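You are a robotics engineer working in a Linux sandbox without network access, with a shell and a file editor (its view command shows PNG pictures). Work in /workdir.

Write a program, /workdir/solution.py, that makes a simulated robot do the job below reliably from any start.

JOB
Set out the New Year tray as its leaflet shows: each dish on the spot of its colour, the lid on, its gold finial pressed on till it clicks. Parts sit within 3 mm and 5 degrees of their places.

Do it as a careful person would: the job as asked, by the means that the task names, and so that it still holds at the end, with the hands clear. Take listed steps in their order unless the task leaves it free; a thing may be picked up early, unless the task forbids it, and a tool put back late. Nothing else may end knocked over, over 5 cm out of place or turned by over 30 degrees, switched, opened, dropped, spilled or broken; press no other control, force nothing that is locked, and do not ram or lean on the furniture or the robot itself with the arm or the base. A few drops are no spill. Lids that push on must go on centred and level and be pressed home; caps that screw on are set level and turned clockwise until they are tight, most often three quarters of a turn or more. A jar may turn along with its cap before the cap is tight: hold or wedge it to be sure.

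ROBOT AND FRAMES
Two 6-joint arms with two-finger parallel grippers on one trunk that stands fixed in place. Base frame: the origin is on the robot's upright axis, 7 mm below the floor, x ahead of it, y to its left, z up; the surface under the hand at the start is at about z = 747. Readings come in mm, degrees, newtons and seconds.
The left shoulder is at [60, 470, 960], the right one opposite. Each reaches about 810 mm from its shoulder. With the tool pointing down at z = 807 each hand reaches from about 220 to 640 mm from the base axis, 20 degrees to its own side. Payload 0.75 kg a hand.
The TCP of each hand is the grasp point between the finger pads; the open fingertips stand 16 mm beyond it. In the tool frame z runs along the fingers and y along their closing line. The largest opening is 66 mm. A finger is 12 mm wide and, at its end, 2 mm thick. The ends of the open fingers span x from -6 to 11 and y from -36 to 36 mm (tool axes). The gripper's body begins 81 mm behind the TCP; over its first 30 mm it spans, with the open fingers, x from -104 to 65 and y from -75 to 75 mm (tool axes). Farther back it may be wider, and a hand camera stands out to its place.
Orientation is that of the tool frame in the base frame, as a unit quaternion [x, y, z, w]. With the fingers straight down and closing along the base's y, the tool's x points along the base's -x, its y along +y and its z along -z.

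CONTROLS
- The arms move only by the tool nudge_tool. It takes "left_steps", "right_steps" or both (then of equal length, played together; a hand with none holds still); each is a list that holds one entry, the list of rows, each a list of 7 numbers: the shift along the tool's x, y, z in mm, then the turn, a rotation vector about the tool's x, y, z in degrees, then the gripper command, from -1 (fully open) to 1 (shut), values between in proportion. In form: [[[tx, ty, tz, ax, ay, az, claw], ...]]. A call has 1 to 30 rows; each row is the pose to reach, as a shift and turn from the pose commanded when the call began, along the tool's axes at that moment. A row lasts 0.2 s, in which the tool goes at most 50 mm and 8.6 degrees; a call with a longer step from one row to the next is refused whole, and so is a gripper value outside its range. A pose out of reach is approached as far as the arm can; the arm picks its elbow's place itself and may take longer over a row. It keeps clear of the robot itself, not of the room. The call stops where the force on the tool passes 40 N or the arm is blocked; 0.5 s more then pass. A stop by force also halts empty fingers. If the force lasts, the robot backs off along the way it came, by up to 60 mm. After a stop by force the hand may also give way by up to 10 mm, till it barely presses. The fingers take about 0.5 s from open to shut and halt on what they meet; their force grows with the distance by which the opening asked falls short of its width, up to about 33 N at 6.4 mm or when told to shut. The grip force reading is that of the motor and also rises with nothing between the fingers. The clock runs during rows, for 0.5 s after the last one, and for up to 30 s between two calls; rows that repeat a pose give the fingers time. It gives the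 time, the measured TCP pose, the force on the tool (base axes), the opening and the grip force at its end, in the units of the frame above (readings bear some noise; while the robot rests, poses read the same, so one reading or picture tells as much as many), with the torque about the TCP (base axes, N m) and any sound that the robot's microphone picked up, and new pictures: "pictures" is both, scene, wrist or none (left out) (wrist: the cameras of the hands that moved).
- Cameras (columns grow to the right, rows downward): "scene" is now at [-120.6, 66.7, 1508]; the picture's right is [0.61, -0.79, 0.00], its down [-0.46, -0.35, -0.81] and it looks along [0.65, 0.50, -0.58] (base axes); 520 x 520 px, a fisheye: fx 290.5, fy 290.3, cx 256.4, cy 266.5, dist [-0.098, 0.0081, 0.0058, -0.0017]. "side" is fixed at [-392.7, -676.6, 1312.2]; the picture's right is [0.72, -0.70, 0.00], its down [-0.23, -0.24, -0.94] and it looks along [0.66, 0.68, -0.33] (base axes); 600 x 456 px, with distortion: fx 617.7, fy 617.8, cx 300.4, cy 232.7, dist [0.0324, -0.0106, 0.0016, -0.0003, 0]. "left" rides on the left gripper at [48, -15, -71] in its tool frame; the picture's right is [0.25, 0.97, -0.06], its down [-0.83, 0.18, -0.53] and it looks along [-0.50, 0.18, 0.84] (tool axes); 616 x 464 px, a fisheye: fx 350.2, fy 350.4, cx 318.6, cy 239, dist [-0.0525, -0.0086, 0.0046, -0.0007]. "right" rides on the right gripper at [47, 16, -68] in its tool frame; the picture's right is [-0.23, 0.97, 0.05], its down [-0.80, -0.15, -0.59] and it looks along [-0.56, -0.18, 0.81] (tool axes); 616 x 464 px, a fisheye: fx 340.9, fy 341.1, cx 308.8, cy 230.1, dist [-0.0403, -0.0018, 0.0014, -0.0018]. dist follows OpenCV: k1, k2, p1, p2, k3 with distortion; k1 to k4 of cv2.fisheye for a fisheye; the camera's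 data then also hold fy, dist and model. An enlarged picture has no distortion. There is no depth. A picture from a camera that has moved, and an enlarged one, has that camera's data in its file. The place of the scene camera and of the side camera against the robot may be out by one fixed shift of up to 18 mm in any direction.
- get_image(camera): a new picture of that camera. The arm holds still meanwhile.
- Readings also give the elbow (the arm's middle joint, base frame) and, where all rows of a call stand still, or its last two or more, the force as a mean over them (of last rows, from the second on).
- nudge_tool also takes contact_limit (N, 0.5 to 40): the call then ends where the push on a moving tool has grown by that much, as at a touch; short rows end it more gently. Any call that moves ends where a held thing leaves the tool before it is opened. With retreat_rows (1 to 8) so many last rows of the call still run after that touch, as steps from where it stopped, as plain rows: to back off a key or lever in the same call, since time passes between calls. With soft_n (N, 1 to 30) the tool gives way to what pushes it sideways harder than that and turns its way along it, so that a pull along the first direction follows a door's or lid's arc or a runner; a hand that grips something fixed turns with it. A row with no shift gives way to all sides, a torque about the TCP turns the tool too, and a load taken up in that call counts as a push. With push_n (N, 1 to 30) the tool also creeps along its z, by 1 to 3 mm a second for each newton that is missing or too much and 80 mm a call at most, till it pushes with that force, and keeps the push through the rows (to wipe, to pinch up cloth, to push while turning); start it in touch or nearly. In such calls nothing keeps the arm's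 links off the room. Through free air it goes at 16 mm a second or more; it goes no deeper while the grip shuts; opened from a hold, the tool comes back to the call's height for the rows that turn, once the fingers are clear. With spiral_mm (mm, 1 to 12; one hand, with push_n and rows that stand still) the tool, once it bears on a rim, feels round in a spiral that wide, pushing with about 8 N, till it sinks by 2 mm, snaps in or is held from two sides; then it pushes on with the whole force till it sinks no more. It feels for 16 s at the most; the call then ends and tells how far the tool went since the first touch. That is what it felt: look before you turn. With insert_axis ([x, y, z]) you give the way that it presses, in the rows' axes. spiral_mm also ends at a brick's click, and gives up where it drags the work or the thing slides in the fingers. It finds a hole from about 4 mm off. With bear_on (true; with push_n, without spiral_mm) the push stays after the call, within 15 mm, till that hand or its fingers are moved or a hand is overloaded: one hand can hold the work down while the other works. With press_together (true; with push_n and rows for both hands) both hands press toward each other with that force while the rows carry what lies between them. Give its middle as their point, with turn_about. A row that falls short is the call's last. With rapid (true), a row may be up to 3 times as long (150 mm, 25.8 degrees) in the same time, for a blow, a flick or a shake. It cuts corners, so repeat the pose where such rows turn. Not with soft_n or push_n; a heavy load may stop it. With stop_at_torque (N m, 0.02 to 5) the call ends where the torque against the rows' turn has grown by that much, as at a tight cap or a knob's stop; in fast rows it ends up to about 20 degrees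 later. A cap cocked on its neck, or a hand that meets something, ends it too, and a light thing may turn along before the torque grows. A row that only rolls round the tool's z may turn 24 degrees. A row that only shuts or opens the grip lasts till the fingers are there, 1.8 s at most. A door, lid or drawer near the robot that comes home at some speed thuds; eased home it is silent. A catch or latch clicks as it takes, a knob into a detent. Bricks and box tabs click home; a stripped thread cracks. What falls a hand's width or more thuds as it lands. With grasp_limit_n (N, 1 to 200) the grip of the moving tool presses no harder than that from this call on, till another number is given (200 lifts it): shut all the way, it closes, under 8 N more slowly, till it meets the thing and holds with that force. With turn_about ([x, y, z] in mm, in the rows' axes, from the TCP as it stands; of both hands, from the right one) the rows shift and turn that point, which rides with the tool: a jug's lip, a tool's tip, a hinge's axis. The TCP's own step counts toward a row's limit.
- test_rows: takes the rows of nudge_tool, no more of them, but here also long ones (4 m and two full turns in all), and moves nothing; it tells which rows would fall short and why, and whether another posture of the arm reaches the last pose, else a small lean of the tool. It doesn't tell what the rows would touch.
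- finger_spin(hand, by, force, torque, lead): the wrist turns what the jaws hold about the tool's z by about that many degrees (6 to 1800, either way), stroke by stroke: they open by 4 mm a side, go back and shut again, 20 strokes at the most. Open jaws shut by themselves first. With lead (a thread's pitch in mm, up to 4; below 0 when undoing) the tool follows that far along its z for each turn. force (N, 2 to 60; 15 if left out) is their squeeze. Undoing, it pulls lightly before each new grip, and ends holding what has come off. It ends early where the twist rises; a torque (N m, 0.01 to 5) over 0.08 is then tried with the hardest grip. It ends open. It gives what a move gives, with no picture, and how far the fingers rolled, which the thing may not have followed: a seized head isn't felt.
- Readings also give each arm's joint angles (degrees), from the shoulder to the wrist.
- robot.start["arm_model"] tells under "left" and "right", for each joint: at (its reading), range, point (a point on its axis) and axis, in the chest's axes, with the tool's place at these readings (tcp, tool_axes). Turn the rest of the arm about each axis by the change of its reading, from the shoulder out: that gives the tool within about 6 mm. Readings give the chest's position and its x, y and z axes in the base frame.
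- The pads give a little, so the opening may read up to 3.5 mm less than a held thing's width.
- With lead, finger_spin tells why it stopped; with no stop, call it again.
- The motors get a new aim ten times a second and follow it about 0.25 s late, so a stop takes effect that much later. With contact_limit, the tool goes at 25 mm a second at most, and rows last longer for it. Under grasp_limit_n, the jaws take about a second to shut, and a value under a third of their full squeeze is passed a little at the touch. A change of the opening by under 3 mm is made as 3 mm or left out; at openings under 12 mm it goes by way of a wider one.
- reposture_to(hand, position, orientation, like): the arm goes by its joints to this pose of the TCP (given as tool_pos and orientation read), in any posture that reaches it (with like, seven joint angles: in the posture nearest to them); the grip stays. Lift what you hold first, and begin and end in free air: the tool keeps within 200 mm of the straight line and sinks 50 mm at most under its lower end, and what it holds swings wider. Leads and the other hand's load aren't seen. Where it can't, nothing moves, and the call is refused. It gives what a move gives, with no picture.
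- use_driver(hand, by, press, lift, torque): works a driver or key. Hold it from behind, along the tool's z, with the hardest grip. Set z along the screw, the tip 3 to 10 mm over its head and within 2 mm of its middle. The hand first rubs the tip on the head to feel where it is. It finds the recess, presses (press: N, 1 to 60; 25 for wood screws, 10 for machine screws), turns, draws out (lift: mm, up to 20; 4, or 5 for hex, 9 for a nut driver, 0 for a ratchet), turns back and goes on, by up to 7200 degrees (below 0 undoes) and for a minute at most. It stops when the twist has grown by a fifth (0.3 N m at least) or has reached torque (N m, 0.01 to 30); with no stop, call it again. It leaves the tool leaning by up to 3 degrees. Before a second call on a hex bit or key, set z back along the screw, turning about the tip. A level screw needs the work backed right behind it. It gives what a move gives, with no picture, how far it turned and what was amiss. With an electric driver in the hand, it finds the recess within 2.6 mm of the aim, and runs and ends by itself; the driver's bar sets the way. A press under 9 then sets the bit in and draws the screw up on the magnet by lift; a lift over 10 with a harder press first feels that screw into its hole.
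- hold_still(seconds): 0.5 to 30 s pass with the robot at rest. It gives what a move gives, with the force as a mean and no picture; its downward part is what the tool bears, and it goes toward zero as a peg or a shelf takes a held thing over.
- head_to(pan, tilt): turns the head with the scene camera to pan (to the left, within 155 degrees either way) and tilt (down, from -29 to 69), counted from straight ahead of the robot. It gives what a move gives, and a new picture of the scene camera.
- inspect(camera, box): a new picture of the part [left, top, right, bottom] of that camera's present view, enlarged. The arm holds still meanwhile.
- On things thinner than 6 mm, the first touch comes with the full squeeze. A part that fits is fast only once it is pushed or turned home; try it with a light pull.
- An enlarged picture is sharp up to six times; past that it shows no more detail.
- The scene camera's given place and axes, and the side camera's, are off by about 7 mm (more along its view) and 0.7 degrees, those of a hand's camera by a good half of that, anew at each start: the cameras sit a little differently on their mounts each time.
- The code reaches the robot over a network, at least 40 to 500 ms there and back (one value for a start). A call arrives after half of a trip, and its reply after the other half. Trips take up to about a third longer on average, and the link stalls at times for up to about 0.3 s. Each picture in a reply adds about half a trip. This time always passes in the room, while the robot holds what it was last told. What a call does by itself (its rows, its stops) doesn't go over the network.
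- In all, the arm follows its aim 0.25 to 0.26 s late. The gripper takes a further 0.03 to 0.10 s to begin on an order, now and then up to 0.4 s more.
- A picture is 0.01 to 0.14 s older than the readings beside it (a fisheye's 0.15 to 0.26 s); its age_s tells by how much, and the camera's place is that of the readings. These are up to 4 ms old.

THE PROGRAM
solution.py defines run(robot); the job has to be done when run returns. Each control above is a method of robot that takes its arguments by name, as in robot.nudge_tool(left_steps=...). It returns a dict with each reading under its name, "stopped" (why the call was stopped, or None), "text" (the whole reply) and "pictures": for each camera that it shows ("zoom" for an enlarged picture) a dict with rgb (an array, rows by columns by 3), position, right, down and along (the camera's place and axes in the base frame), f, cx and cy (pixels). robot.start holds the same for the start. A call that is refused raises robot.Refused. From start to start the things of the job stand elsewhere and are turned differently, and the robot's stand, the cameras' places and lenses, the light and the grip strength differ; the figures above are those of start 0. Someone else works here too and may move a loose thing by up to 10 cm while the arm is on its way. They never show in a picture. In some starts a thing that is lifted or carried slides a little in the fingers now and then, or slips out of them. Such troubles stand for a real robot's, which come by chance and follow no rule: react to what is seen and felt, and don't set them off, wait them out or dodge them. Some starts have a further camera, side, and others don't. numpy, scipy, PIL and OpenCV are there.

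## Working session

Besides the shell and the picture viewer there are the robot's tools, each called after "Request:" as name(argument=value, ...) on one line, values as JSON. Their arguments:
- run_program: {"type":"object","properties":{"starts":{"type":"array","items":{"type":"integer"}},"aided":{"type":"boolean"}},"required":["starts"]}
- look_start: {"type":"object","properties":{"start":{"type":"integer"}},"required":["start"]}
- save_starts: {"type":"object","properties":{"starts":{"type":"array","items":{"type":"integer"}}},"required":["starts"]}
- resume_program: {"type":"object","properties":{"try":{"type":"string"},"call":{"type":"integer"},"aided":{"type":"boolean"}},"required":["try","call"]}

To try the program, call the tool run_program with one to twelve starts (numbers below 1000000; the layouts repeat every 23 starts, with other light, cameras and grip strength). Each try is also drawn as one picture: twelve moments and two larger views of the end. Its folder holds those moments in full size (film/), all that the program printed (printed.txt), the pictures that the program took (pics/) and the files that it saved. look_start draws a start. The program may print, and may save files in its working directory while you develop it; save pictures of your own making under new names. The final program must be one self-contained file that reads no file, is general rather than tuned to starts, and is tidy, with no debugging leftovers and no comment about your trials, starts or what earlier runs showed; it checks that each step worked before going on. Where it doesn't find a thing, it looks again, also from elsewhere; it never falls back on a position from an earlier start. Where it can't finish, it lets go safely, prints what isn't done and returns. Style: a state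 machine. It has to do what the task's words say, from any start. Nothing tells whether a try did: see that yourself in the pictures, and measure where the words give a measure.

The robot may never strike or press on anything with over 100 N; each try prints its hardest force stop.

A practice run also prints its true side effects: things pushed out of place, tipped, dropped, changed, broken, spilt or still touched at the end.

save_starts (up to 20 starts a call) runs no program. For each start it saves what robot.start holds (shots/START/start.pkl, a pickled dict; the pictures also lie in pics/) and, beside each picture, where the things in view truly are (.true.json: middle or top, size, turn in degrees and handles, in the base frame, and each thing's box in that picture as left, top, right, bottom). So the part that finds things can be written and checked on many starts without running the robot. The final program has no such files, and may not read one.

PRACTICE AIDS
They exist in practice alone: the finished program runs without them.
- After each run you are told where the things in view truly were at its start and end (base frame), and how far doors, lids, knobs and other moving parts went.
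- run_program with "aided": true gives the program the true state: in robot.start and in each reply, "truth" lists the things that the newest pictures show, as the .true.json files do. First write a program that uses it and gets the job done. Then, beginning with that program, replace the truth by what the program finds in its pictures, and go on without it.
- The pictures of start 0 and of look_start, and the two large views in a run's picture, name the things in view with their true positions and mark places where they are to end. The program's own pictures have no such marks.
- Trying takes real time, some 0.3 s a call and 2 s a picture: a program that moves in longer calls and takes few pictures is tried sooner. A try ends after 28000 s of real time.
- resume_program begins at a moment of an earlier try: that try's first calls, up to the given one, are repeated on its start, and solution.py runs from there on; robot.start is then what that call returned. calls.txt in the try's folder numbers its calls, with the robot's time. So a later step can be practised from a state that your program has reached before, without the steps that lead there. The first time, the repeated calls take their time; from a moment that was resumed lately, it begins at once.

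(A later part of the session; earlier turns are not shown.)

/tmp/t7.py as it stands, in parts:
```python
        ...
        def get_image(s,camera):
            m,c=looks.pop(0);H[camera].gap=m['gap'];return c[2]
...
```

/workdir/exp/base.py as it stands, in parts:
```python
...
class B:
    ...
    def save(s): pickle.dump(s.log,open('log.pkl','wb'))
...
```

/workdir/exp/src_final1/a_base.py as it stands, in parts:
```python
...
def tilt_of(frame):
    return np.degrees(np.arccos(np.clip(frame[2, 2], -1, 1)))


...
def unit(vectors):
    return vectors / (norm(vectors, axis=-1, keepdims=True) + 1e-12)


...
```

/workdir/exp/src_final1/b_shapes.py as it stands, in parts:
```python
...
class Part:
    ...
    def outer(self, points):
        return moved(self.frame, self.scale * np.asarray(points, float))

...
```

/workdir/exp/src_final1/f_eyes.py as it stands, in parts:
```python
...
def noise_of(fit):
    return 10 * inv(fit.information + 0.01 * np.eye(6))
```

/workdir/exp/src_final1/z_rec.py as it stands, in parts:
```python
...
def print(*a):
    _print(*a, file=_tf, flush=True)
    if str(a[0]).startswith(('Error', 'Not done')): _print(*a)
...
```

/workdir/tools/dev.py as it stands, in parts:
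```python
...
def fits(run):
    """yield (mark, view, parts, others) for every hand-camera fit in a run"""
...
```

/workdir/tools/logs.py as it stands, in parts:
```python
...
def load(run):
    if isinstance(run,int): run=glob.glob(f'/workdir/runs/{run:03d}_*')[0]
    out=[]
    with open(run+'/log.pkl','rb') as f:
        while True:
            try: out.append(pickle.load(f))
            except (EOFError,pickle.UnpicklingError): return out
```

```bash
cd /workdir && cat src/z_rec.py && cat tools/logs.py && cat tools/seg.sh tools/sum.sh && cat tools/show2.py | head -40 && ls tools exp && ./build.sh && df -h /workdir | tail -1
```

```text
# ======== dev recorder
import pickle as _pk, os as _os
np.set_printoptions(precision=2, suppress=True, linewidth=200)
_print = print; _tf = open('trace.txt', 'w')
def print(*a):
    _print(*a, file=_tf, flush=True)
    if str(a[0]).startswith(('Error', 'Not done')): _print(*a)
class _Rec:
    def __init__(s, robot):
        s._r = robot; s.start = robot.start; s.Refused = robot.Refused; s.n = 0; s.truth = robot.start.get('truth')
        s._f = open('log.pkl', 'wb'); s._put(('start', {}, robot.start))
    def _put(s, item): _pk.dump(item, s._f); s._f.flush()
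    def mark(s, tag, **kw): s._put(('mark', dict(tag=tag, **kw), None))
    def __getattr__(s, name):
        fn = getattr(s._r, name)
        def call(**kw):
            s.n += 1
            try: r = fn(**kw)
            except s.Refused as e:
                s._put((name, kw, str(e))); print('REFUSED', name, e); raise
            s._put((name, kw, r))
            if r.get('truth'): s.truth = r['truth']
            for line in r['text'].split('\n'):
                if name not in ('inspect', 'get_image') and not line.startswith(('time_s', 'left_', 'right_', 'chest', 'head pan', 'left joints', 'right joints', 'stops so far')): print('   [%d %s] %s' % (s.n, name, line[:260]))
            return r
        return call
_run = run
def run(robot):
    global REC
    REC = _Rec(robot)
    try: _run(REC)
    except Exception:
        import traceback; print('Error', traceback.format_exc()[-700:])

def _wrap(cls, name, after=None, before=None):
    fn = getattr(cls, name)
    def call(self, *a, **k):
        pre = before(self, *a, **k) if before else None
        r = fn(self, *a, **k)
        if after: after(self, r, pre, *a, **k)
        return r
    call.__name__ = name; setattr(cls, name, call)
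_F = [None]; _f1 = lambda v: ' '.join('%.1f' % x for x in v)
def _fitlog(s, r, pre, parts, doubt, others=(), tries=120):
    _F[0] = r
    if s.focal < 500 and parts[0].kind != 'fingers':
        d = lambda P: [(p.kind, p.frame, p.scale, p.colour) for p in P]
        REC.mark('fit', camera=s.camera, parts=d(parts), others=d(others), doubt=doubt, tries=tries, fit=tuple(r), n=REC.n)
_wrap(View, 'fit', _fitlog)
_wrap(View, 'refit', lambda s, r, pre, parts, doubts, others, enough: r is _F[0] or _fitlog(s, r, pre, parts, doubts[0], others))
_wrap(Hand, 'look', lambda s, r, pre: REC.mark('look', mount=s.mount, gap=s.gap, side=s.side, reading=s.reading, tool=s.tool, n=REC.n))
_wrap(Hand, 'sight', lambda s, r, pre, view, group, *a: print('     #%d sight %s %s m%.2f n%d sur [%s] moved [%s]' % (REC.n, group[0], 'ok' if r else 'FAIL', _F[0].match, _F[0].points, _f1(difference(squared_up(group[0].at(pre), _F[0].frame), pre)), _f1(difference(group[0].frame, pre)))), lambda s, view, group, *a: group[0].frame)
_wrap(Hand, 'grip_on', lambda s, r, pre, view, part, grip, others: print('     #%d held m%.2f n%d change [%s] gap %.1f' % (REC.n, _F[0].match, _F[0].points, _f1(difference(inv(r) @ grip @ pose(FINGERTIP), pose(FINGERTIP))), s.gap)))
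_wrap(Arm, 'settle', lambda s, r, pre, tool, *a: print('     #%d settle %d calls left %.1f [%s]' % (REC.n, REC.n - pre, r, _f1(difference(s.tool, tool)))), lambda s, *a: REC.n)
_wrap(Arm, 'follow', lambda s, r, pre, path, free=True: REC.mark('follow', side=s.side, before=pre, goal=path[-1], rows=len(path), joints=s.joints, command=s.linkage.joints(s.command), lags=s.lags.copy(), free=free, n=REC.n), lambda s, *a, **k: (s.joints, s.linkage.joints(s.command)))
_wrap(Arm, 'bear_down', lambda s, r, pre, n: print('     #%d bear F [%s] at [%s] %s' % (REC.n, _f1(s.force), _f1(s.reading[:3, 3]), s.reply.get('heard'))))
_wrap(Job, 'watch', lambda s, r, pre: print('     #%d OFF [%s]' % (REC.n, _f1(difference(s.part.frame, s.goal)))))
_wrap(Job, 'release', lambda s, r, pre: print('  => %s %s [%s] m%.2f' % (s.part, 'PLACED' if s.placing else 'parked', _f1(difference(inv(s.goal) @ s.part.frame, np.eye(4))), _F[0].match)))
_wrap(Job, 'choose', lambda s, r, pre: r.__name__ == 'approach' and print('  MOVE %s by %s from [%s] to [%s] placing %s lean %.0f site [%s]' % (s.part, s.hand.side, _f1(s.part.frame[:3, 3]), _f1(s.goal[:3, 3]), s.placing, 180 - tilt_of(s.grip), _f1(moved(s.grip, FINGERTIP)))))
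_wrap(Table, 'discover', lambda s, r, pre, v: print('     discover: was missing', dict(pre) if len(pre) < 5 else 'all', 'now', dict(s.missing()), [(str(p), _f1(p.frame[:3, 3]), round(tilt_of(p.frame))) for p in s.parts[11 - sum(pre.values()):]] if len(pre) < 5 else s.scale), lambda s, v: s.missing())
_wrap(Table, 'find_fallen', lambda s, r, pre, v, lost: print('     trace', lost, '->', [(_f1(p.middle), round(tilt_of(p.frame)), round(float(v.evidence(p, s.besides(p))), 2)) for p in s.parts[pre:]]), lambda s, v, lost: len(s.parts))
_wrap(Table, 'lose', lambda s, r, pre, p: print('     lost', p, _f1(p.middle)))
for _n in 'prepare survey search choose approach grasp lift carry lower press release recover verify regrip tip_over take_bearings finish'.split():
    _wrap(Job, _n, None, lambda s, _n=_n: (REC.mark('state', name=_n, n=REC.n, part=str(s.part)), print('  #%d %s' % (REC.n, _n))))
_wrap(Head, 'overview', lambda s, r, pre: REC.mark('overview', camera=r.camera, n=REC.n))
def _snap(s):
    t = s.table; d = lambda p: p and (p.kind, p.frame, p.scale, p.colour, p.doubt)
    REC.mark('world', n=REC.n, tray=d(t.tray), board=d(t.board), leaflet=d(t.leaflet), parts=[d(p) for p in t.parts], spots=t.spots, order=t.order, level=t.level,
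             hands=[{k: v for k, v in vars(h.deviation).items() if k != 'linkage'} for h in s.hands], whim=s.setbacks)
_wrap(Job, 'choose', None, _snap)
import pickle,glob
def load(run):
    if isinstance(run,int): run=glob.glob(f'/workdir/runs/{run:03d}_*')[0]
    out=[]
    with open(run+'/log.pkl','rb') as f:
        while True:
            try: out.append(pickle.load(f))
            except (EOFError,pickle.UnpicklingError): return out
#!/bin/sh
# seg.sh run a b [exclude]
awk -v a=$2 -v b=$3 '{if(match($0,/[#\[][0-9]+ /)&&RSTART<8){n=substr($0,RSTART+1,RLENGTH-2)+0}} n>=a&&n<=b' /workdir/runs/$1/trace.txt | grep -vE "${4:-zzzz}" | sed 's/^ *//; s/ moved .*//' | cut -c1-${5:-125}
#!/bin/sh
for d in /workdir/runs/$1_*; do echo "== ${d##*/}: $(tail -1 $d/trace.txt | cut -c1-30) moves $(grep -c MOVE $d/trace.txt) snap $(grep -c 'heard: snap' $d/trace.txt) thud $(grep -c 'heard: thud' $d/trace.txt)"; grep -E '^(Setback|Cannot|Error|While)' $d/trace.txt | sed -E 's/the \w+ arm stopped.*held thing left.*/SLIP/' | cut -c1-120 | head -10; done
"""show2.py run:call ..."""
exec(open('/workdir/tools/dev.py').read())
I=[]
for a in sys.argv[1:]:
    r,c=a.split(':');show(glob.glob('/workdir/runs/'+r)[0],[int(c)],'/tmp/b.png',690,1);I.append(cv2.imread('/tmp/b.png')[:330])
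mont(I,'/tmp/a.png',2,690)
exp:
base.py
collect.py
collect2.py
dish.py
drops
ends038.txt
fing.py
phys.py
phys2.py
phys3.py
runup.py
runup2.py
src_026
src_029
src_final1
stair.py
tray.py
wrist.py

tools:
audit.py
big.py
dev.py
ed.py
ends.py
ev.sh
evheld.py
fl.py
geo.py
inject.py
inject2.py
inject3.py
jl.py
kin.py
logs.py
mkdrops.py
mkheld.py
mont.py
plot.py
replay.py
seg.sh
show.py
show2.py
sum.sh
tr.py
truth.py
2176 solution.py
/dev/vda        252G  8.7G   73G  11% /
```

```bash
cd /workdir && ls runs/038_start2006/pics | grep png | sed -n 14,30p && python - <<'E'
from PIL import Image
import glob
fs=sorted(glob.glob('/workdir/runs/038_start2006/pics/*.png'))
print([f.split('/')[-1] for f in fs[:28]])
E
```

```text
023_left.png
026_left.png
028_zoom.png
032_left.png
036_left.png
041_left.png
045_left.png
047_left.png
051_left.png
053_left.png
056_left.png
065_left.png
069_left.png
071_left.png
076_left.png
080_left.png
082_left.png
['000_left.png', '000_right.png', '000_scene.png', '000_side.png', '009_scene.png', '010_zoom.png', '011_zoom.png', '012_zoom.png', '013_zoom.png', '014_zoom.png', '015_zoom.png', '018_left.png', '020_left.png', '023_left.png', '026_left.png', '028_zoom.png', '032_left.png', '036_left.png', '041_left.png', '045_left.png', '047_left.png', '051_left.png', '053_left.png', '056_left.png', '065_left.png', '069_left.png', '071_left.png', '076_left.png']
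```

```bash
cd /workdir && cat > solution.py <<'E'
def run(robot):
    s = robot.start
    print({k: s[k] for k in s if k.startswith("left_") and "joint" not in k and "elbow" not in k})
    r = robot.get_image(camera="left")
    for t in r["truth"]:
        if t["name"] in ("candy cup",):
            print(t)
E
cat tools/dev.py; python - <<'E'
from PIL import Image
d='/workdir/runs/038_start2006/pics/'
I=[Image.open(d+f) for f in ('053_left.png','056_left.png','065_left.png')]
W=Image.new('RGB',(616*3,464))
for k,i in enumerate(I): W.paste(i,(616*k,0))
W.save('/tmp/a.png')
E
```

```text
"""dev: loads the sources into this namespace + drawing helpers"""
import sys,glob,time,pickle; sys.path[:0]=['/workdir/tools']
from logs import load; from mont import mont; from truth import things
for _f in sorted(glob.glob('/workdir/src/[a-y]_*.py')): exec(compile(open(_f).read(),_f,'exec'))
np.set_printoptions(precision=2,suppress=True,linewidth=200)
KIND={'candy cup':('cup',''),'green pea dish':('dish','yellow'),'peanut roll dish':('dish','green'),'roast peanut dish':('dish','white'),'sesame ball dish':('dish','blue'),'window lid':('lid',''),'lid finial':('finial',''),'new year tray':('tray','')}
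def true_scale(s): return [t for t in things(s) if t['name']=='new year tray'][0]['size'][0]/216
def true_parts(T,S):
    return [Part(KIND[t['name']][0],upright(np.array(t['centre'])-UP*S*SHAPES[KIND[t['name']][0]].height/2,t['yaw']),S,KIND[t['name']][1]) for t in T if t['name'] in KIND]
def draw(v,groups=(),others=(),k=1,edges=False):
    im=np.clip(v.rgb[...,::-1],0,255).astype(np.uint8);im[v.open==0]=im[v.open==0]//2+np.uint8([60,0,60])
    im=cv2.resize(im,None,fx=k,fy=k,interpolation=cv2.INTER_CUBIC)
    if edges:
        P=v.edges[0].T[np.unique(v.edges[1])]
        for u in (P+.5)*k: cv2.circle(im,(int(u[0]),int(u[1])),0,(255,255,0),-1)
    for g in groups:
        o=v.outline(g,[p for p in others if p not in g])
        if not len(o): continue
        c,s=v.credits((inv(v.camera)@g[0].frame)[None],o,1.)
        for u,cc,ss in zip((v.pixels(moved(g[0].frame,o[:,:3]))+.5)*k,c[0],s[0]):
            if ss: cv2.circle(im,(int(u[0]),int(u[1])),1,(0,255,0) if cc>.5 else (255,0,255),-1)
    return im
def tagged(L,tag): return [(L[i][1],list(L[i+1][2]['pictures'].values())[0]) for i in range(len(L)) if L[i][0]=='mark' and L[i][1]['tag']==tag]
def true_view(run):
    s=int(run.split('start')[1]);L=load(run);P=[p for _,p in tagged(L,'tile')];v=joined(P,camera_of(P[0]));tray=find_tray(v)
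    TS=true_scale(s);TP=true_parts(things(s),TS);tr=[p for p in TP if p.kind=='tray'][0]
    rel=inv(tray.frame)@v.camera;rel[:3,3]*=TS/tray.scale;k=round((yaw_of(tray.frame)-yaw_of(tr.frame))/45);tray=replace(tray,frame=tr.frame@upright([0,0,0],45*k),scale=TS);v.camera=tray.frame@rel
    return s,L,v,tray,TP,k
def fits(run):
    """yield (mark, view, parts, others) for every hand-camera fit in a run"""
    L=load(run) if isinstance(run,str) else run;pic=None;state=None
    for n,k,r in L:
        if n=='get_image': pic=r
        if n!='mark': continue
        if k['tag']=='state': state=k
        if k['tag']=='look': look=k;cache={}
        if k['tag']=='fit':
            def view(k=k,look=look,pic=pic,cache=cache):
                if not cache:
                    v=cache['v']=hand_view(pic['pictures'][look['side']],look['mount'])
                    for p in finger_pieces(look['gap']): v.blank(p)
                cache['v'].camera=k['camera'];return cache['v']
            yield dict(k,state=state['name'],look=look,truth=pic.get('truth'),fit=Fit(*k['fit'])),view,[Part(*p) for p in k['parts']],[Part(*p) for p in k['others']]
def show(run,calls,out='/tmp/a.png',w=690,cols=2,edges=False):
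    ims={}
    for k,view,parts,others in fits(run):
        if k['n'] in calls:
            v=view();shift(parts,k['fit'].frame);im=draw(v,[parts],others,edges=edges)
            if k['n'] in ims: base=draw(v,edges=edges);m=(im!=base).any(2);ims[k['n']][m]=im[m]
            else: ims[k['n']]=im;cv2.putText(im,'%d %s'%(k['n'],k['state']),(5,20),0,.7,(0,255,255),2)
    mont(list(ims.values()),out,cols,w)
def world(run,n):
    """table and arms as they were at the last choose at or before call n"""
    L=load(glob.glob('/workdir/runs/'+run)[0]);w=[k for a,k,r in L if a=='mark' and k['tag']=='world' and k['n']<=n][-1]
    t=Table.__new__(Table);t.lost={};P=lambda p:p and Part(*p);t.tray,t.board,t.leaflet=P(w['tray']),P(w['board']),P(w['leaflet']);t.parts=[P(p) for p in w['parts']];t.spots,t.order,t.level,t.scale=w['spots'],w['order'],w['level'],t.tray.scale
    class R: start=L[0][2]
    H=[Arm(R,s) for s in('left','right')]
    for h,d in zip(H,w['hands']): vars(h.deviation).update(d)
    return t,H
def overviews(run):
    """(call number, view, truth) of each six-tile overview"""
    L=load(glob.glob('/workdir/runs/'+run)[0]);n=0;P=[];T={}
    for a,k,r in L[1:]:
        if a=='mark': continue
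        n+=1
        if a=='head_to': cam=camera_of(r['pictures']['scene'])
        if a=='inspect':
            P.append(r['pictures']['zoom']);T.update({(t['name'],round(t['centre'][0]),round(t['centre'][1])):t for t in r.get('truth') or []})
            if len(P)==6: yield n,joined(P,cam),list(T.values());P=[];T={}
        else: P=[];T={}
def aligned(v,t):
    g=t.tray_group();f=v.fit(g,spread(15,15,1,2),t.besides(*g),2000);v.camera=t.tray.frame@inv(f.frame)@v.camera;return f.match
def drop(f):
    D=pickle.load(open(f,'rb'));w=D['world'];t=Table.__new__(Table);t.lost={};P=lambda p:p and Part(*p)
    t.tray,t.board,t.leaflet=P(w['tray']),P(w['board']),P(w['leaflet']);t.parts=[P(p) for p in w['parts']];t.spots,t.order,t.level,t.scale=w['spots'],w['order'],w['level'],t.tray.scale
    key=tuple((D['part'].split()[::-1]+[''])[:2]);tr=[x for x in D['truth'] if x['name']=='new year tray'][0];D['off']=t.tray.outer([0,0,11])-tr['centre']
    C=[x for x in D['truth'] if KIND.get(x['name'])==key];D['true']=min(C,key=lambda x:norm(x['centre'][:2]-D['at'][:2]),default=None)
    rest=[x for x in C if x is not D['true']]
    lost=max(t.having(*key),key=lambda p:min([norm(p.frame[:2,3]-x['centre'][:2]) for x in rest],default=0));t.parts.remove(lost)
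    return D,t,joined(D['pictures'],D['camera']),lost
def drop_hand(D):
    k=D['look'];v=hand_view(D['hand_picture'],k['mount'])
    for p in finger_pieces(k['gap']): v.blank(p)
    v.camera=k['tool']@k['mount'];return v
```

View /tmp/a.png

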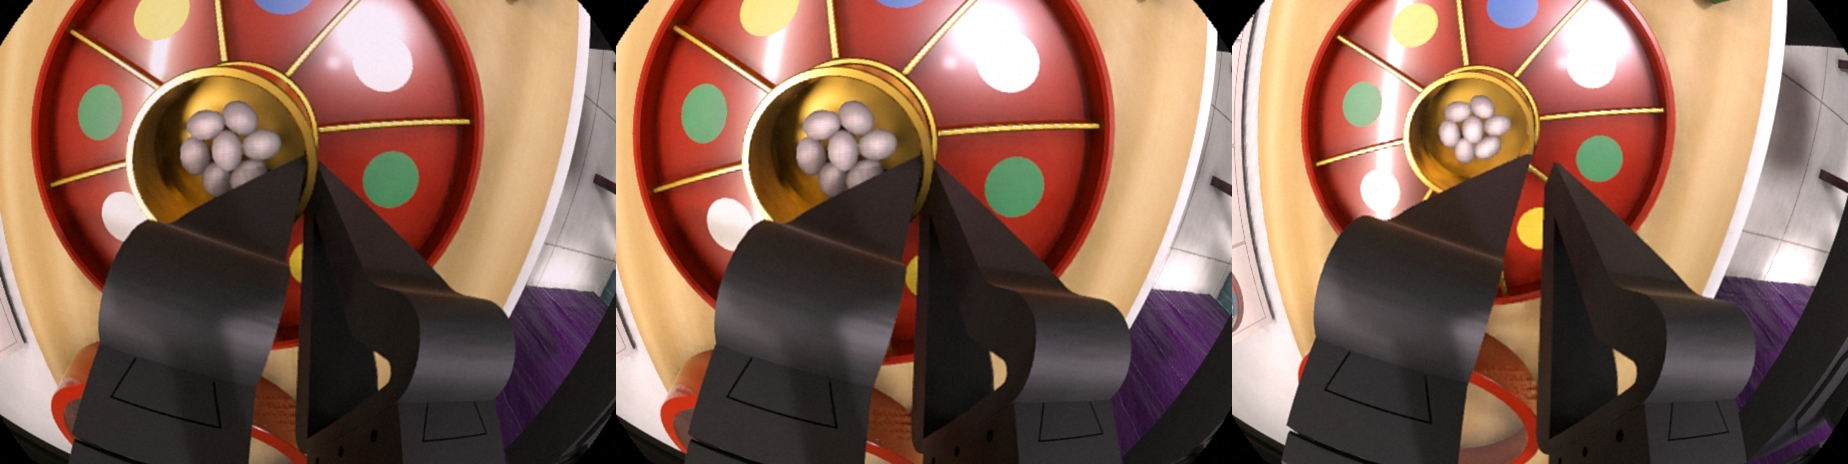

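Request:
resume_program(try="038_start2006", call=47, aided=true)

```text
start 2006: the program ran to its end; ended at 85 s after 1 calls; force stops 0; side effects: festive cup is still touched; picture: runs/041_start2006/film.png
truly, at the start (base frame, mm): new year tray middle [477.0, 299.0, 765.0], turned -10.0 degrees; candy cup middle [450.0, 29.0, 771.0], turned -54.0 degrees; peanut roll dish middle [353.0, 159.0, 771.0], turned 43.0 degrees; roast peanut dish middle [549.0, 55.0, 771.0], turned 92.0 degrees; sesame ball dish middle [361.0, 30.0, 771.0], turned 38.0 degrees; green pea dish middle [323.0, -76.0, 771.0], turned -150.0 degrees; peanut roll dish middle [483.0, -73.0, 771.0], turned -13.0 degrees; roast peanut dish middle [596.0, -63.0, 771.0], turned -18.0 degrees; sesame ball dish middle [565.0, 155.0, 771.0], turned 71.0 degrees; green pea dish middle [444.0, 119.0, 771.0], turned -19.0 degrees; window lid middle [527.0, 529.0, 782.0], turned -96.0 degrees; lid finial middle [345.0, 538.0, 768.0], turned -37.0 degrees; new year tray board middle [469.0, 291.0, 748.0], turned -94.0 degrees; new year tray leaflet middle [760.0, 259.0, 875.0], turned -94.0 degrees
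truly, at the end (base frame, mm): new year tray middle [477.0, 299.0, 765.0], turned -10.0 degrees; candy cup middle [477.0, 299.0, 780.0], turned -47.0 degrees; peanut roll dish middle [353.0, 159.0, 771.0], turned 43.0 degrees; roast peanut dish middle [549.0, 55.0, 771.0], turned 92.0 degrees; sesame ball dish middle [361.0, 30.0, 771.0], turned 38.0 degrees; green pea dish middle [323.0, -76.0, 771.0], turned -150.0 degrees; peanut roll dish middle [483.0, -73.0, 771.0], turned -13.0 degrees; roast peanut dish middle [596.0, -63.0, 771.0], turned -18.0 degrees; sesame ball dish middle [565.0, 155.0, 771.0], turned 71.0 degrees; green pea dish middle [444.0, 119.0, 771.0], turned -19.0 degrees; window lid middle [527.0, 529.0, 782.0], turned -96.0 degrees; lid finial middle [345.0, 538.0, 768.0], turned -37.0 degrees; new year tray board middle [469.0, 291.0, 748.0], turned -94.0 degrees; new year tray leaflet middle [760.0, 259.0, 875.0], turned -94.0 degrees
{'left_tool_pos': [449.5, 309.7, 799.2], 'left_orientation': [-0.604, 0.784, -0.064, -0.124], 'left_force': [-0.1, 0.9, 11.1], 'left_mean force': [-0.06, 0.85, 10.75], 'left_moment': [0.11, -0.1, -0.01], 'left_finger_gap': 2.5, 'left_gripper_force': 29.5}
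{'name': 'candy cup', 'centre': [477.0, 299.0, 781.0], 'size': [57.0, 57.0, 34.0], 'yaw': -47.0, 'tilt': 4, 'foot_top_z': [761.0, 800.0]}
```

```bash
cd /workdir && export OMP_NUM_THREADS=1 OPENBLAS_NUM_THREADS=1 && ls -d runs/*/ | sed 's/_start.*//' | uniq -c | tail -22 | tr '\n' ' ' && cat > /tmp/cups.py <<'E'
import sys,glob;sys.path[:0]=['/workdir/tools']
import pickle,numpy as np
for d in sorted(glob.glob('/workdir/runs/0[23]*')):
    if int(d[14:17])<26: continue
    try: f=open(d+'/log.pkl','rb')
    except: continue
    st='';part='';out=[];n=0
    while True:
        try: a,k,r=pickle.load(f)
        except Exception: break
        if a=='start' and not r.get('truth'): break
        if a=='mark':
            if k['tag']=='state':
                if part=='cup' and k['part']!='cup' and out and 'press' in ' '.join(out) and k['name']=='approach': break
                st,part=k['name'],k['part']
                if part=='cup' and st=='carry': out=[]
            continue
        if part=='cup' and st in('lower','press','release') and isinstance(r,dict):
            if r.get('pictures') and r.get('truth'):
                T={t['name']:t for t in r['truth']}
                if 'candy cup' in T and 'new year tray' in T:
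                    S=T['new year tray']['size'][0]/216
                    out.append('%s z%.0f t%d'%(st[0],T['candy cup']['centre'][2]-T['new year tray']['centre'][2]-14*S,T['candy cup']['tilt']))
            elif st=='press': out.append('press')
    if out: print(d[14:],' | '.join(out[-9:]))
E
python /tmp/cups.py
```

```text
      5 runs/026      12 runs/032       6 runs/037      12 runs/038       1 runs/039       1 runs/040       1 runs/041 026_start0 l z11 t1 | l z1 t1 | press | press | r z-1 t0
026_start4 l z14 t1 | l z12 t1 | l z4 t1 | l z2 t1 | press | press | r z1 t1
026_start5 l z12 t0 | l z3 t1 | l z3 t1 | l z1 t2 | press | press | r z1 t2
026_start6 l z13 t0 | l z14 t0 | l z2 t0 | press | press | press | r z1 t1
026_start7 l z13 t1 | l z1 t1 | press | press | press | press | r z0 t0
037_start1033 l z13 t4 | l z2 t4 | press | press | press | r z-0 t0
037_start21 l z12 t2 | l z3 t2 | press | press | press | r z1 t2
037_start246 l z9 t2 | l z11 t2 | l z2 t2 | press | press | press | r z1 t2
037_start37 l z12 t0 | l z3 t1 | l z3 t1 | l z1 t2 | press | press | r z1 t2
037_start4 l z12 t1 | l z13 t0 | l z4 t1 | l z2 t1 | press | press | r z1 t1
037_start5 l z12 t3 | l z12 t3 | l z2 t4 | press | press | press | r z1 t3
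```

Request:
resume_program(try="038_start2006", call=44, aided=true)

```text
start 2006: the program ran to its end; ended at 82 s after 1 calls; force stops 0; side effects: festive cup is still touched; picture: runs/042_start2006/film.png
truly, at the start (base frame, mm): new year tray middle [477.0, 299.0, 765.0], turned -10.0 degrees; candy cup middle [450.0, 29.0, 771.0], turned -54.0 degrees; peanut roll dish middle [353.0, 159.0, 771.0], turned 43.0 degrees; roast peanut dish middle [549.0, 55.0, 771.0], turned 92.0 degrees; sesame ball dish middle [361.0, 30.0, 771.0], turned 38.0 degrees; green pea dish middle [323.0, -76.0, 771.0], turned -150.0 degrees; peanut roll dish middle [483.0, -73.0, 771.0], turned -13.0 degrees; roast peanut dish middle [596.0, -63.0, 771.0], turned -18.0 degrees; sesame ball dish middle [565.0, 155.0, 771.0], turned 71.0 degrees; green pea dish middle [444.0, 119.0, 771.0], turned -19.0 degrees; window lid middle [527.0, 529.0, 782.0], turned -96.0 degrees; lid finial middle [345.0, 538.0, 768.0], turned -37.0 degrees; new year tray board middle [469.0, 291.0, 748.0], turned -94.0 degrees; new year tray leaflet middle [760.0, 259.0, 875.0], turned -94.0 degrees
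truly, at the end (base frame, mm): new year tray middle [477.0, 299.0, 765.0], turned -10.0 degrees; candy cup middle [477.0, 299.0, 781.0], turned -47.0 degrees; peanut roll dish middle [353.0, 159.0, 771.0], turned 43.0 degrees; roast peanut dish middle [549.0, 55.0, 771.0], turned 92.0 degrees; sesame ball dish middle [361.0, 30.0, 771.0], turned 38.0 degrees; green pea dish middle [323.0, -76.0, 771.0], turned -150.0 degrees; peanut roll dish middle [483.0, -73.0, 771.0], turned -13.0 degrees; roast peanut dish middle [596.0, -63.0, 771.0], turned -18.0 degrees; sesame ball dish middle [565.0, 155.0, 771.0], turned 71.0 degrees; green pea dish middle [444.0, 119.0, 771.0], turned -19.0 degrees; window lid middle [527.0, 529.0, 782.0], turned -96.0 degrees; lid finial middle [345.0, 538.0, 768.0], turned -37.0 degrees; new year tray board middle [469.0, 291.0, 748.0], turned -94.0 degrees; new year tray leaflet middle [760.0, 259.0, 875.0], turned -94.0 degrees
{'left_tool_pos': [449.8, 309.9, 800.1], 'left_orientation': [-0.606, 0.783, -0.062, -0.122], 'left_force': [0.3, 0.0, 1.2], 'left_moment': [0.03, 0.06, -0.02], 'left_finger_gap': 2.5, 'left_gripper_force': 29.3}
{'name': 'candy cup', 'centre': [477.0, 299.0, 781.0], 'size': [57.0, 57.0, 34.0], 'yaw': -47.0, 'tilt': 4, 'foot_top_z': [761.0, 800.0]}
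```

Request:
resume_program(try="038_start2006", call=48, aided=true)

```text
start 2006: the program ran to its end; ended at 86 s after 1 calls; force stops 0; side effects: festive cup is still touched; picture: runs/043_start2006/film.png
truly, at the start (base frame, mm): new year tray middle [477.0, 299.0, 765.0], turned -10.0 degrees; candy cup middle [450.0, 29.0, 771.0], turned -54.0 degrees; peanut roll dish middle [353.0, 159.0, 771.0], turned 43.0 degrees; roast peanut dish middle [549.0, 55.0, 771.0], turned 92.0 degrees; sesame ball dish middle [361.0, 30.0, 771.0], turned 38.0 degrees; green pea dish middle [323.0, -76.0, 771.0], turned -150.0 degrees; peanut roll dish middle [483.0, -73.0, 771.0], turned -13.0 degrees; roast peanut dish middle [596.0, -63.0, 771.0], turned -18.0 degrees; sesame ball dish middle [565.0, 155.0, 771.0], turned 71.0 degrees; green pea dish middle [444.0, 119.0, 771.0], turned -19.0 degrees; window lid middle [527.0, 529.0, 782.0], turned -96.0 degrees; lid finial middle [345.0, 538.0, 768.0], turned -37.0 degrees; new year tray board middle [469.0, 291.0, 748.0], turned -94.0 degrees; new year tray leaflet middle [760.0, 259.0, 875.0], turned -94.0 degrees
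truly, at the end (base frame, mm): new year tray middle [476.0, 299.0, 765.0], turned -10.0 degrees; candy cup middle [476.0, 299.0, 781.0], turned -47.0 degrees; peanut roll dish middle [353.0, 159.0, 771.0], turned 43.0 degrees; roast peanut dish middle [549.0, 55.0, 771.0], turned 92.0 degrees; sesame ball dish middle [361.0, 30.0, 771.0], turned 38.0 degrees; green pea dish middle [323.0, -76.0, 771.0], turned -150.0 degrees; peanut roll dish middle [483.0, -73.0, 771.0], turned -13.0 degrees; roast peanut dish middle [596.0, -63.0, 771.0], turned -18.0 degrees; sesame ball dish middle [565.0, 155.0, 771.0], turned 71.0 degrees; green pea dish middle [444.0, 119.0, 771.0], turned -19.0 degrees; window lid middle [527.0, 529.0, 782.0], turned -96.0 degrees; lid finial middle [345.0, 538.0, 768.0], turned -37.0 degrees; new year tray board middle [469.0, 291.0, 748.0], turned -94.0 degrees; new year tray leaflet middle [760.0, 259.0, 875.0], turned -94.0 degrees
{'left_tool_pos': [449.0, 309.9, 799.2], 'left_orientation': [-0.604, 0.785, -0.063, -0.125], 'left_force': [-0.7, 0.1, -1.4], 'left_mean force': [-0.44, -0.11, -1.03], 'left_moment': [-0.01, -0.15, 0.04], 'left_finger_gap': 2.5, 'left_gripper_force': 29.5}
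{'name': 'candy cup', 'centre': [476.0, 299.0, 781.0], 'size': [57.0, 57.0, 34.0], 'yaw': -47.0, 'tilt': 4, 'foot_top_z': [761.0, 800.0]}
```

```bash
cd /workdir && for r in 037_start5 037_start1033 037_start21; do echo == $r; grep -m1 MOVE runs/$r/trace.txt; sed -n '/MOVE cup/,/=> cup PLACED/p' runs/$r/trace.txt | grep -E "OFF|held|=> |bear|sight cup" | tail -22 | sed 's/^ *//; s/ moved .*//' | cut -c1-120; done; for d in runs/032_*; do echo $d $(sed -n '/MOVE cup/,/=> cup PLACED/p' $d/trace.txt | grep OFF | tail -1); done
```

```text
== 037_start5
  MOVE cup by left from [458.5 26.7 751.0] to [484.4 298.0 758.9] placing True lean 13 site [-26.6 6.1 24.7]
#26 sight cup ok m0.93 n171 sur [1.6 0.5 -3.6 0.2 -0.4 -0.0]
#28 sight cup ok m0.95 n166 sur [0.3 0.5 0.2 0.7 -0.8 -0.0]
#32 held m0.94 n137 change [-1.7 0.2 -0.1 0.3 -2.0 -1.3] gap 2.7
#35 held m0.90 n136 change [-0.2 0.0 0.0 0.1 -0.8 -0.0] gap 2.7
#35 OFF [0.9 1.8 37.6 1.0 -0.4 -0.0]
#39 held m0.93 n134 change [-0.1 -0.0 0.1 0.0 -0.4 0.0] gap 2.7
#39 OFF [1.3 0.6 10.6 0.5 -0.2 -0.0]
#42 held m0.92 n134 change [-0.0 -0.0 0.1 0.0 -0.3 0.0] gap 2.7
#42 OFF [0.6 0.7 10.2 0.6 -0.1 0.0]
#44 held m0.94 n135 change [-0.0 -0.0 0.0 -0.0 -0.1 0.0] gap 2.7
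#44 OFF [0.6 1.7 0.3 0.4 -0.2 0.2]
#45 bear F [0.2 -0.2 4.8] at [449.2 310.4 799.9] None
#46 bear F [-1.3 0.9 9.3] at [449.1 310.4 799.5] None
#47 bear F [-0.7 0.0 11.0] at [448.5 310.2 798.7] None
=> cup PLACED [-0.4 1.5 0.0 0.0 -0.0 0.2] m0.93
== 037_start1033
  MOVE cup by left from [453.3 -70.3 749.9] to [479.0 171.9 757.4] placing True lean 25 site [-24.5 -8.4 24.2]
#26 sight cup ok m0.98 n89 sur [-0.7 1.3 -1.6 0.2 0.1 -0.0]
#28 sight cup ok m0.97 n105 sur [-0.1 -0.2 0.1 0.1 0.1 -0.0]
#32 held m0.94 n86 change [-2.9 0.7 -1.3 0.6 -1.0 -2.2] gap 3.7
#35 held m0.95 n85 change [0.1 0.1 -0.3 0.2 -0.2 0.1] gap 3.7
#35 OFF [0.6 0.8 35.1 0.3 -0.7 0.2]
#40 held m0.97 n85 change [0.0 0.1 -0.2 0.1 -0.1 0.0] gap 3.7
#40 OFF [-0.7 -0.4 10.7 -0.0 -0.1 0.2]
#42 held m0.98 n85 change [-0.0 0.1 -0.2 0.1 -0.1 0.0] gap 3.7
#42 OFF [-0.2 0.5 -0.1 -0.0 -0.3 -0.1]
#43 bear F [-4.2 2.0 5.3] at [455.7 197.5 792.6] None
#44 bear F [-2.1 1.3 6.5] at [455.8 197.6 792.6] None
#45 bear F [-1.6 1.8 13.7] at [456.3 197.6 792.7] None
=> cup PLACED [0.7 1.0 0.0 -0.0 0.0 -0.0] m0.96
== 037_start21
  MOVE cup by left from [447.9 -75.3 749.7] to [474.0 166.1 757.1] placing True lean 25 site [-24.4 -8.4 24.1]
#26 sight cup ok m0.96 n133 sur [-1.7 1.1 -1.9 0.1 0.3 -0.0]
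#28 sight cup ok m0.98 n133 sur [0.1 0.0 0.4 0.1 -0.0 0.0]
#36 held m0.96 n101 change [-1.6 0.5 -0.3 0.2 -0.7 -1.4] gap 3.0
#39 held m0.96 n103 change [-0.1 0.2 0.0 0.0 -0.2 -0.1] gap 3.0
#39 OFF [3.7 0.1 35.9 -0.0 -1.0 0.3]
#43 held m0.96 n102 change [-0.0 0.1 -0.0 0.0 -0.1 -0.0] gap 3.0
#43 OFF [-0.6 -0.1 9.4 0.2 -0.2 -0.1]
#45 held m0.96 n103 change [-0.0 0.0 0.0 -0.0 -0.0 -0.0] gap 3.0
#45 OFF [1.6 -0.6 0.1 -0.2 -0.4 0.1]
#46 bear F [-2.7 0.6 2.5] at [455.5 197.2 794.3] None
#47 bear F [-1.4 0.6 5.0] at [455.5 197.3 794.3] None
#48 bear F [-3.8 1.8 10.4] at [455.6 197.3 794.2] None
=> cup PLACED [-0.0 0.9 0.0 0.0 -0.0 0.0] m0.93
runs/032_start1012 #39 OFF [-0.0 1.1 -0.8 0.5 -0.1 0.2]
runs/032_start1014 #63 OFF [-0.3 -0.0 0.4 0.2 0.3 -0.0]
runs/032_start1016 #51 OFF [1.1 -0.2 -0.8 -0.3 -0.6 0.3]
runs/032_start1017 #46 OFF [0.6 -0.0 -0.1 -0.2 -0.8 0.0]
runs/032_start1018 #40 OFF [-0.6 0.1 -0.3 0.2 0.1 -0.2]
runs/032_start1019 #40 OFF [-0.1 0.3 0.3 0.2 -0.3 0.2]
runs/032_start1020 #63 OFF [-0.4 0.9 -0.2 1.2 0.5 -0.1]
runs/032_start1022 #68 OFF [0.6 0.2 -0.3 0.7 -0.7 -0.1]
runs/032_start1027 #45 OFF [-0.3 -0.1 -1.1 0.3 -0.3 -0.0]
runs/032_start1029 #47 OFF [-0.3 -0.4 -0.2 -0.5 -0.8 0.2]
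runs/032_start1033 #43 OFF [1.1 0.6 0.6 0.3 -0.2 0.1]
runs/032_start1034 #42 OFF [0.9 0.6 0.4 0.1 -0.1 -0.1]
```

```bash
cd /workdir && export OMP_NUM_THREADS=1 OPENBLAS_NUM_THREADS=1 && cat > /tmp/cups2.py <<'E'
exec(open('/workdir/tools/dev.py').read())
import pickle
def head(d,N=400):
    out=[];f=open(d+'/log.pkl','rb')
    while True:
        try: it=pickle.load(f)
        except Exception: break
        out.append(it)
        if it[0]=='mark' and it[1]['tag']=='state' and it[1]['name']=='lift' and it[1]['part']!='cup': break
    return out
if __name__=='__main__':
  for d in sorted(glob.glob('/workdir/runs/026*')+glob.glob('/workdir/runs/037*')):
    o=[]
    for k,view,parts,others in fits(head(d)):
        if parts[0].kind=='cup' and k['truth']:
            T={t['name']:t for t in k['truth']}
            if 'candy cup' not in T: continue
            f=k['fit'];N=noise_of(f);e=np.sqrt(np.linalg.eigvalsh(N[3:5,3:5]))
            ang=np.degrees(np.arccos(unit(k['camera'][:3,3]-parts[0].outer(34*UP))[2]))
            o.append('  #%d %-8s true %d prior %.1f fit [%.1f %.1f] sd %.1f %.1f view %.0f'%(k['n'],k['state'],T['candy cup']['tilt'],tilt_of(parts[0].frame),*np.degrees(f.frame[:2,2]),*e,ang))
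    print(d[14:]);print('\n'.join(o[-9:]))
E
python /tmp/cups2.py
```

```text
026_start0
  #26 approach true 0 prior 0.0 fit [0.1 -0.2] sd 4.1 6.3 view 11
  #28 grasp    true 0 prior 0.0 fit [-0.1 -0.1] sd 2.9 4.7 view 14
  #32 lift     true 1 prior 0.5 fit [-0.9 -0.9] sd 3.4 7.1 view 17
  #36 carry    true 1 prior 0.2 fit [-0.8 -0.3] sd 3.6 8.3 view 17
  #38 lower    true 1 prior 0.2 fit [-0.4 0.0] sd 3.4 7.0 view 17
  #40 lower    true 1 prior 0.4 fit [-0.4 -0.0] sd 3.5 7.0 view 17
  #47 release  true 0 prior 0.0 fit [1.8 0.1] sd 1.2 6.3 view 11
  #47 release  true 0 prior 0.0 fit [0.3 -0.0] sd 6.5 9.7 view 10
026_start4
  #54 grasp    true 0 prior 0.0 fit [-0.1 0.3] sd 0.9 1.4 view 30
  #58 lift     true 1 prior 0.5 fit [0.5 -0.4] sd 0.7 1.2 view 35
  #61 carry    true 1 prior 0.4 fit [0.6 -0.8] sd 0.7 1.0 view 36
  #63 lower    true 1 prior 0.2 fit [0.2 -0.6] sd 0.7 1.0 view 36
  #65 lower    true 1 prior 0.3 fit [0.4 0.1] sd 0.6 0.9 view 36
  #67 lower    true 1 prior 0.3 fit [0.7 -0.4] sd 0.6 0.9 view 36
  #69 lower    true 1 prior 0.3 fit [0.9 -0.3] sd 0.7 0.9 view 36
  #76 release  true 1 prior 0.0 fit [0.7 -0.9] sd 1.1 1.4 view 24
  #76 release  true 1 prior 0.0 fit [0.1 -0.6] sd 0.9 1.5 view 24
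026_start5
  #28 grasp    true 0 prior 0.0 fit [-0.5 -0.2] sd 1.0 2.0 view 18
  #32 lift     true 0 prior 0.6 fit [0.1 -0.0] sd 0.9 1.6 view 23
  #35 carry    true 0 prior 0.5 fit [-1.0 1.2] sd 0.9 1.5 view 24
  #38 lower    true 0 prior 0.3 fit [-0.1 0.0] sd 0.8 1.6 view 24
  #40 lower    true 1 prior 0.4 fit [-0.7 0.3] sd 0.8 1.6 view 24
  #42 lower    true 1 prior 0.7 fit [-0.9 0.4] sd 0.9 1.4 view 25
  #44 lower    true 2 prior 0.5 fit [-1.3 0.6] sd 0.9 1.7 view 24
  #51 release  true 2 prior 0.0 fit [-0.8 -1.8] sd 1.5 3.3 view 15
  #51 release  true 2 prior 0.0 fit [-0.2 -0.0] sd 1.8 2.3 view 16
026_start6
  #36 carry    true 2 prior 0.2 fit [-1.6 -1.3] sd 0.5 1.1 view 72
  #38 lower    true 0 prior 0.5 fit [-0.9 0.2] sd 0.6 0.8 view 70
  #41 lower    true 0 prior 0.4 fit [-0.4 -0.4] sd 0.5 0.8 view 69
  #43 lower    true 0 prior 0.4 fit [-0.3 1.0] sd 0.6 0.9 view 69
  #43 lower    true 0 prior 0.4 fit [0.1 0.5] sd 0.5 0.9 view 69
  #43 lower    true 0 prior 0.4 fit [0.1 0.8] sd 0.5 0.9 view 69
  #43 lower    true 0 prior 0.4 fit [-0.3 1.0] sd 0.6 0.9 view 69
  #51 release  true 1 prior 0.0 fit [-0.3 0.8] sd 0.8 0.9 view 44
  #51 release  true 1 prior 0.0 fit [-0.1 0.5] sd 0.8 0.9 view 44
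026_start7
  #27 approach true 0 prior 0.0 fit [0.3 -0.2] sd 1.3 1.8 view 19
  #29 grasp    true 0 prior 0.0 fit [0.6 -0.4] sd 1.1 1.4 view 24
  #33 lift     true 1 prior 0.3 fit [-0.3 0.4] sd 0.8 2.0 view 29
  #37 carry    true 1 prior 0.4 fit [-0.6 0.1] sd 0.7 1.5 view 30
  #39 lower    true 1 prior 0.6 fit [-1.3 0.3] sd 0.7 1.5 view 30
  #41 lower    true 1 prior 0.5 fit [-1.0 0.4] sd 0.8 3.4 view 30
  #50 release  true 0 prior 0.0 fit [2.2 1.1] sd 1.5 3.5 view 19
  #50 release  true 0 prior 0.0 fit [0.2 -0.4] sd 1.6 3.0 view 19
037_start1033
  #26 approach true 0 prior 0.0 fit [0.1 -0.2] sd 13.0 17.7 view 5
  #28 grasp    true 0 prior 0.0 fit [0.1 -0.1] sd 8.3 11.6 view 7
  #32 lift     true 1 prior 1.0 fit [0.9 -2.0] sd 8.4 11.2 view 7
  #35 carry    true 3 prior 0.3 fit [-0.9 -0.1] sd 8.3 11.3 view 7
  #40 lower    true 4 prior 0.0 fit [-0.4 0.2] sd 8.3 11.1 view 7
  #42 lower    true 4 prior 0.2 fit [-0.5 0.2] sd 8.3 11.0 view 7
  #50 release  true 0 prior 0.0 fit [1.4 -0.2] sd 13.3 17.1 view 4
  #50 release  true 0 prior 0.0 fit [0.1 -0.0] sd 14.2 17.6 view 5
037_start21
  #26 approach true 0 prior 0.0 fit [0.3 -0.1] sd 7.4 10.5 view 7
  #28 grasp    true 0 prior 0.0 fit [-0.0 -0.1] sd 5.4 7.8 view 8
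  #36 lift     true 1 prior 0.5 fit [-0.3 -1.3] sd 6.3 10.5 view 11
  #39 carry    true 1 prior 0.7 fit [-1.0 0.1] sd 6.0 10.3 view 11
  #43 lower    true 2 prior 0.2 fit [-0.2 0.0] sd 5.9 10.2 view 10
  #45 lower    true 2 prior 0.5 fit [-0.4 0.2] sd 5.7 9.8 view 11
  #53 release  true 2 prior 0.0 fit [1.4 0.2] sd 6.3 9.9 view 7
  #53 release  true 2 prior 0.0 fit [0.2 -0.1] sd 7.0 10.8 view 7
037_start246
  #26 approach true 0 prior 0.0 fit [-0.5 0.8] sd 1.1 3.9 view 12
  #28 grasp    true 0 prior 0.0 fit [-0.6 0.4] sd 1.0 2.9 view 16
  #32 lift     true 0 prior 0.3 fit [-1.1 0.6] sd 0.9 2.5 view 20
  #35 carry    true 1 prior 0.2 fit [0.3 0.1] sd 0.9 2.2 view 19
  #40 lower    true 2 prior 0.9 fit [0.0 0.5] sd 0.9 2.9 view 19
  #42 lower    true 2 prior 0.2 fit [-0.1 0.5] sd 0.9 3.7 view 19
  #44 lower    true 2 prior 0.3 fit [-0.0 0.5] sd 0.9 3.3 view 19
  #52 release  true 2 prior 0.0 fit [1.0 2.0] sd 1.7 7.3 view 11
  #52 release  true 2 prior 0.0 fit [-0.0 0.1] sd 1.6 4.0 view 12
037_start37
  #28 grasp    true 0 prior 0.0 fit [0.4 0.1] sd 1.1 1.3 view 35
  #32 lift     true 0 prior 0.4 fit [0.8 0.5] sd 0.8 1.1 view 41
  #36 carry    true 0 prior 0.2 fit [-0.2 0.1] sd 0.8 1.2 view 42
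  #38 lower    true 0 prior 0.2 fit [-0.1 0.2] sd 0.7 1.1 view 42
  #40 lower    true 1 prior 0.2 fit [-0.2 -0.5] sd 0.7 1.2 view 42
  #42 lower    true 1 prior 0.4 fit [-0.6 -0.1] sd 0.8 1.2 view 42
  #44 lower    true 2 prior 0.4 fit [-1.2 -0.9] sd 0.8 2.0 view 42
  #51 release  true 2 prior 0.0 fit [-1.9 -2.8] sd 1.1 1.9 view 29
  #51 release  true 2 prior 0.0 fit [-0.0 0.0] sd 1.1 1.4 view 28
037_start4
  #53 grasp    true 0 prior 0.0 fit [0.4 0.5] sd 1.0 1.4 view 30
  #57 lift     true 1 prior 0.9 fit [0.9 -0.5] sd 0.7 1.5 view 36
  #60 carry    true 1 prior 0.5 fit [0.8 -0.5] sd 0.7 1.0 view 36
  #62 lower    true 1 prior 0.3 fit [0.4 -0.4] sd 0.7 1.0 view 36
  #67 lower    true 0 prior 0.3 fit [0.1 -0.1] sd 0.7 1.0 view 36
  #69 lower    true 1 prior 0.2 fit [0.8 -0.3] sd 0.7 0.9 view 36
  #71 lower    true 1 prior 0.4 fit [0.4 -1.1] sd 0.8 0.9 view 36
  #78 release  true 1 prior 0.0 fit [0.9 -1.5] sd 1.1 1.2 view 24
  #78 release  true 1 prior 0.0 fit [0.2 -0.5] sd 0.9 1.2 view 24
037_start5
  #26 approach true 0 prior 0.0 fit [-0.4 -0.2] sd 1.0 1.8 view 15
  #28 grasp    true 0 prior 0.0 fit [-0.8 -0.7] sd 1.1 1.9 view 19
  #32 lift     true 1 prior 0.7 fit [-0.4 -2.9] sd 0.9 2.2 view 22
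  #35 carry    true 2 prior 0.2 fit [-0.4 -1.4] sd 1.0 2.5 view 21
  #39 lower    true 3 prior 0.1 fit [-0.3 -0.8] sd 0.9 2.5 view 21
  #42 lower    true 3 prior 0.3 fit [-0.1 -0.8] sd 1.0 2.6 view 20
  #44 lower    true 4 prior 0.3 fit [-0.1 -0.5] sd 0.9 2.3 view 20
  #52 release  true 3 prior 0.0 fit [-1.2 -0.0] sd 1.4 6.5 view 12
  #52 release  true 3 prior 0.0 fit [-0.0 -0.1] sd 1.4 3.7 view 13
```

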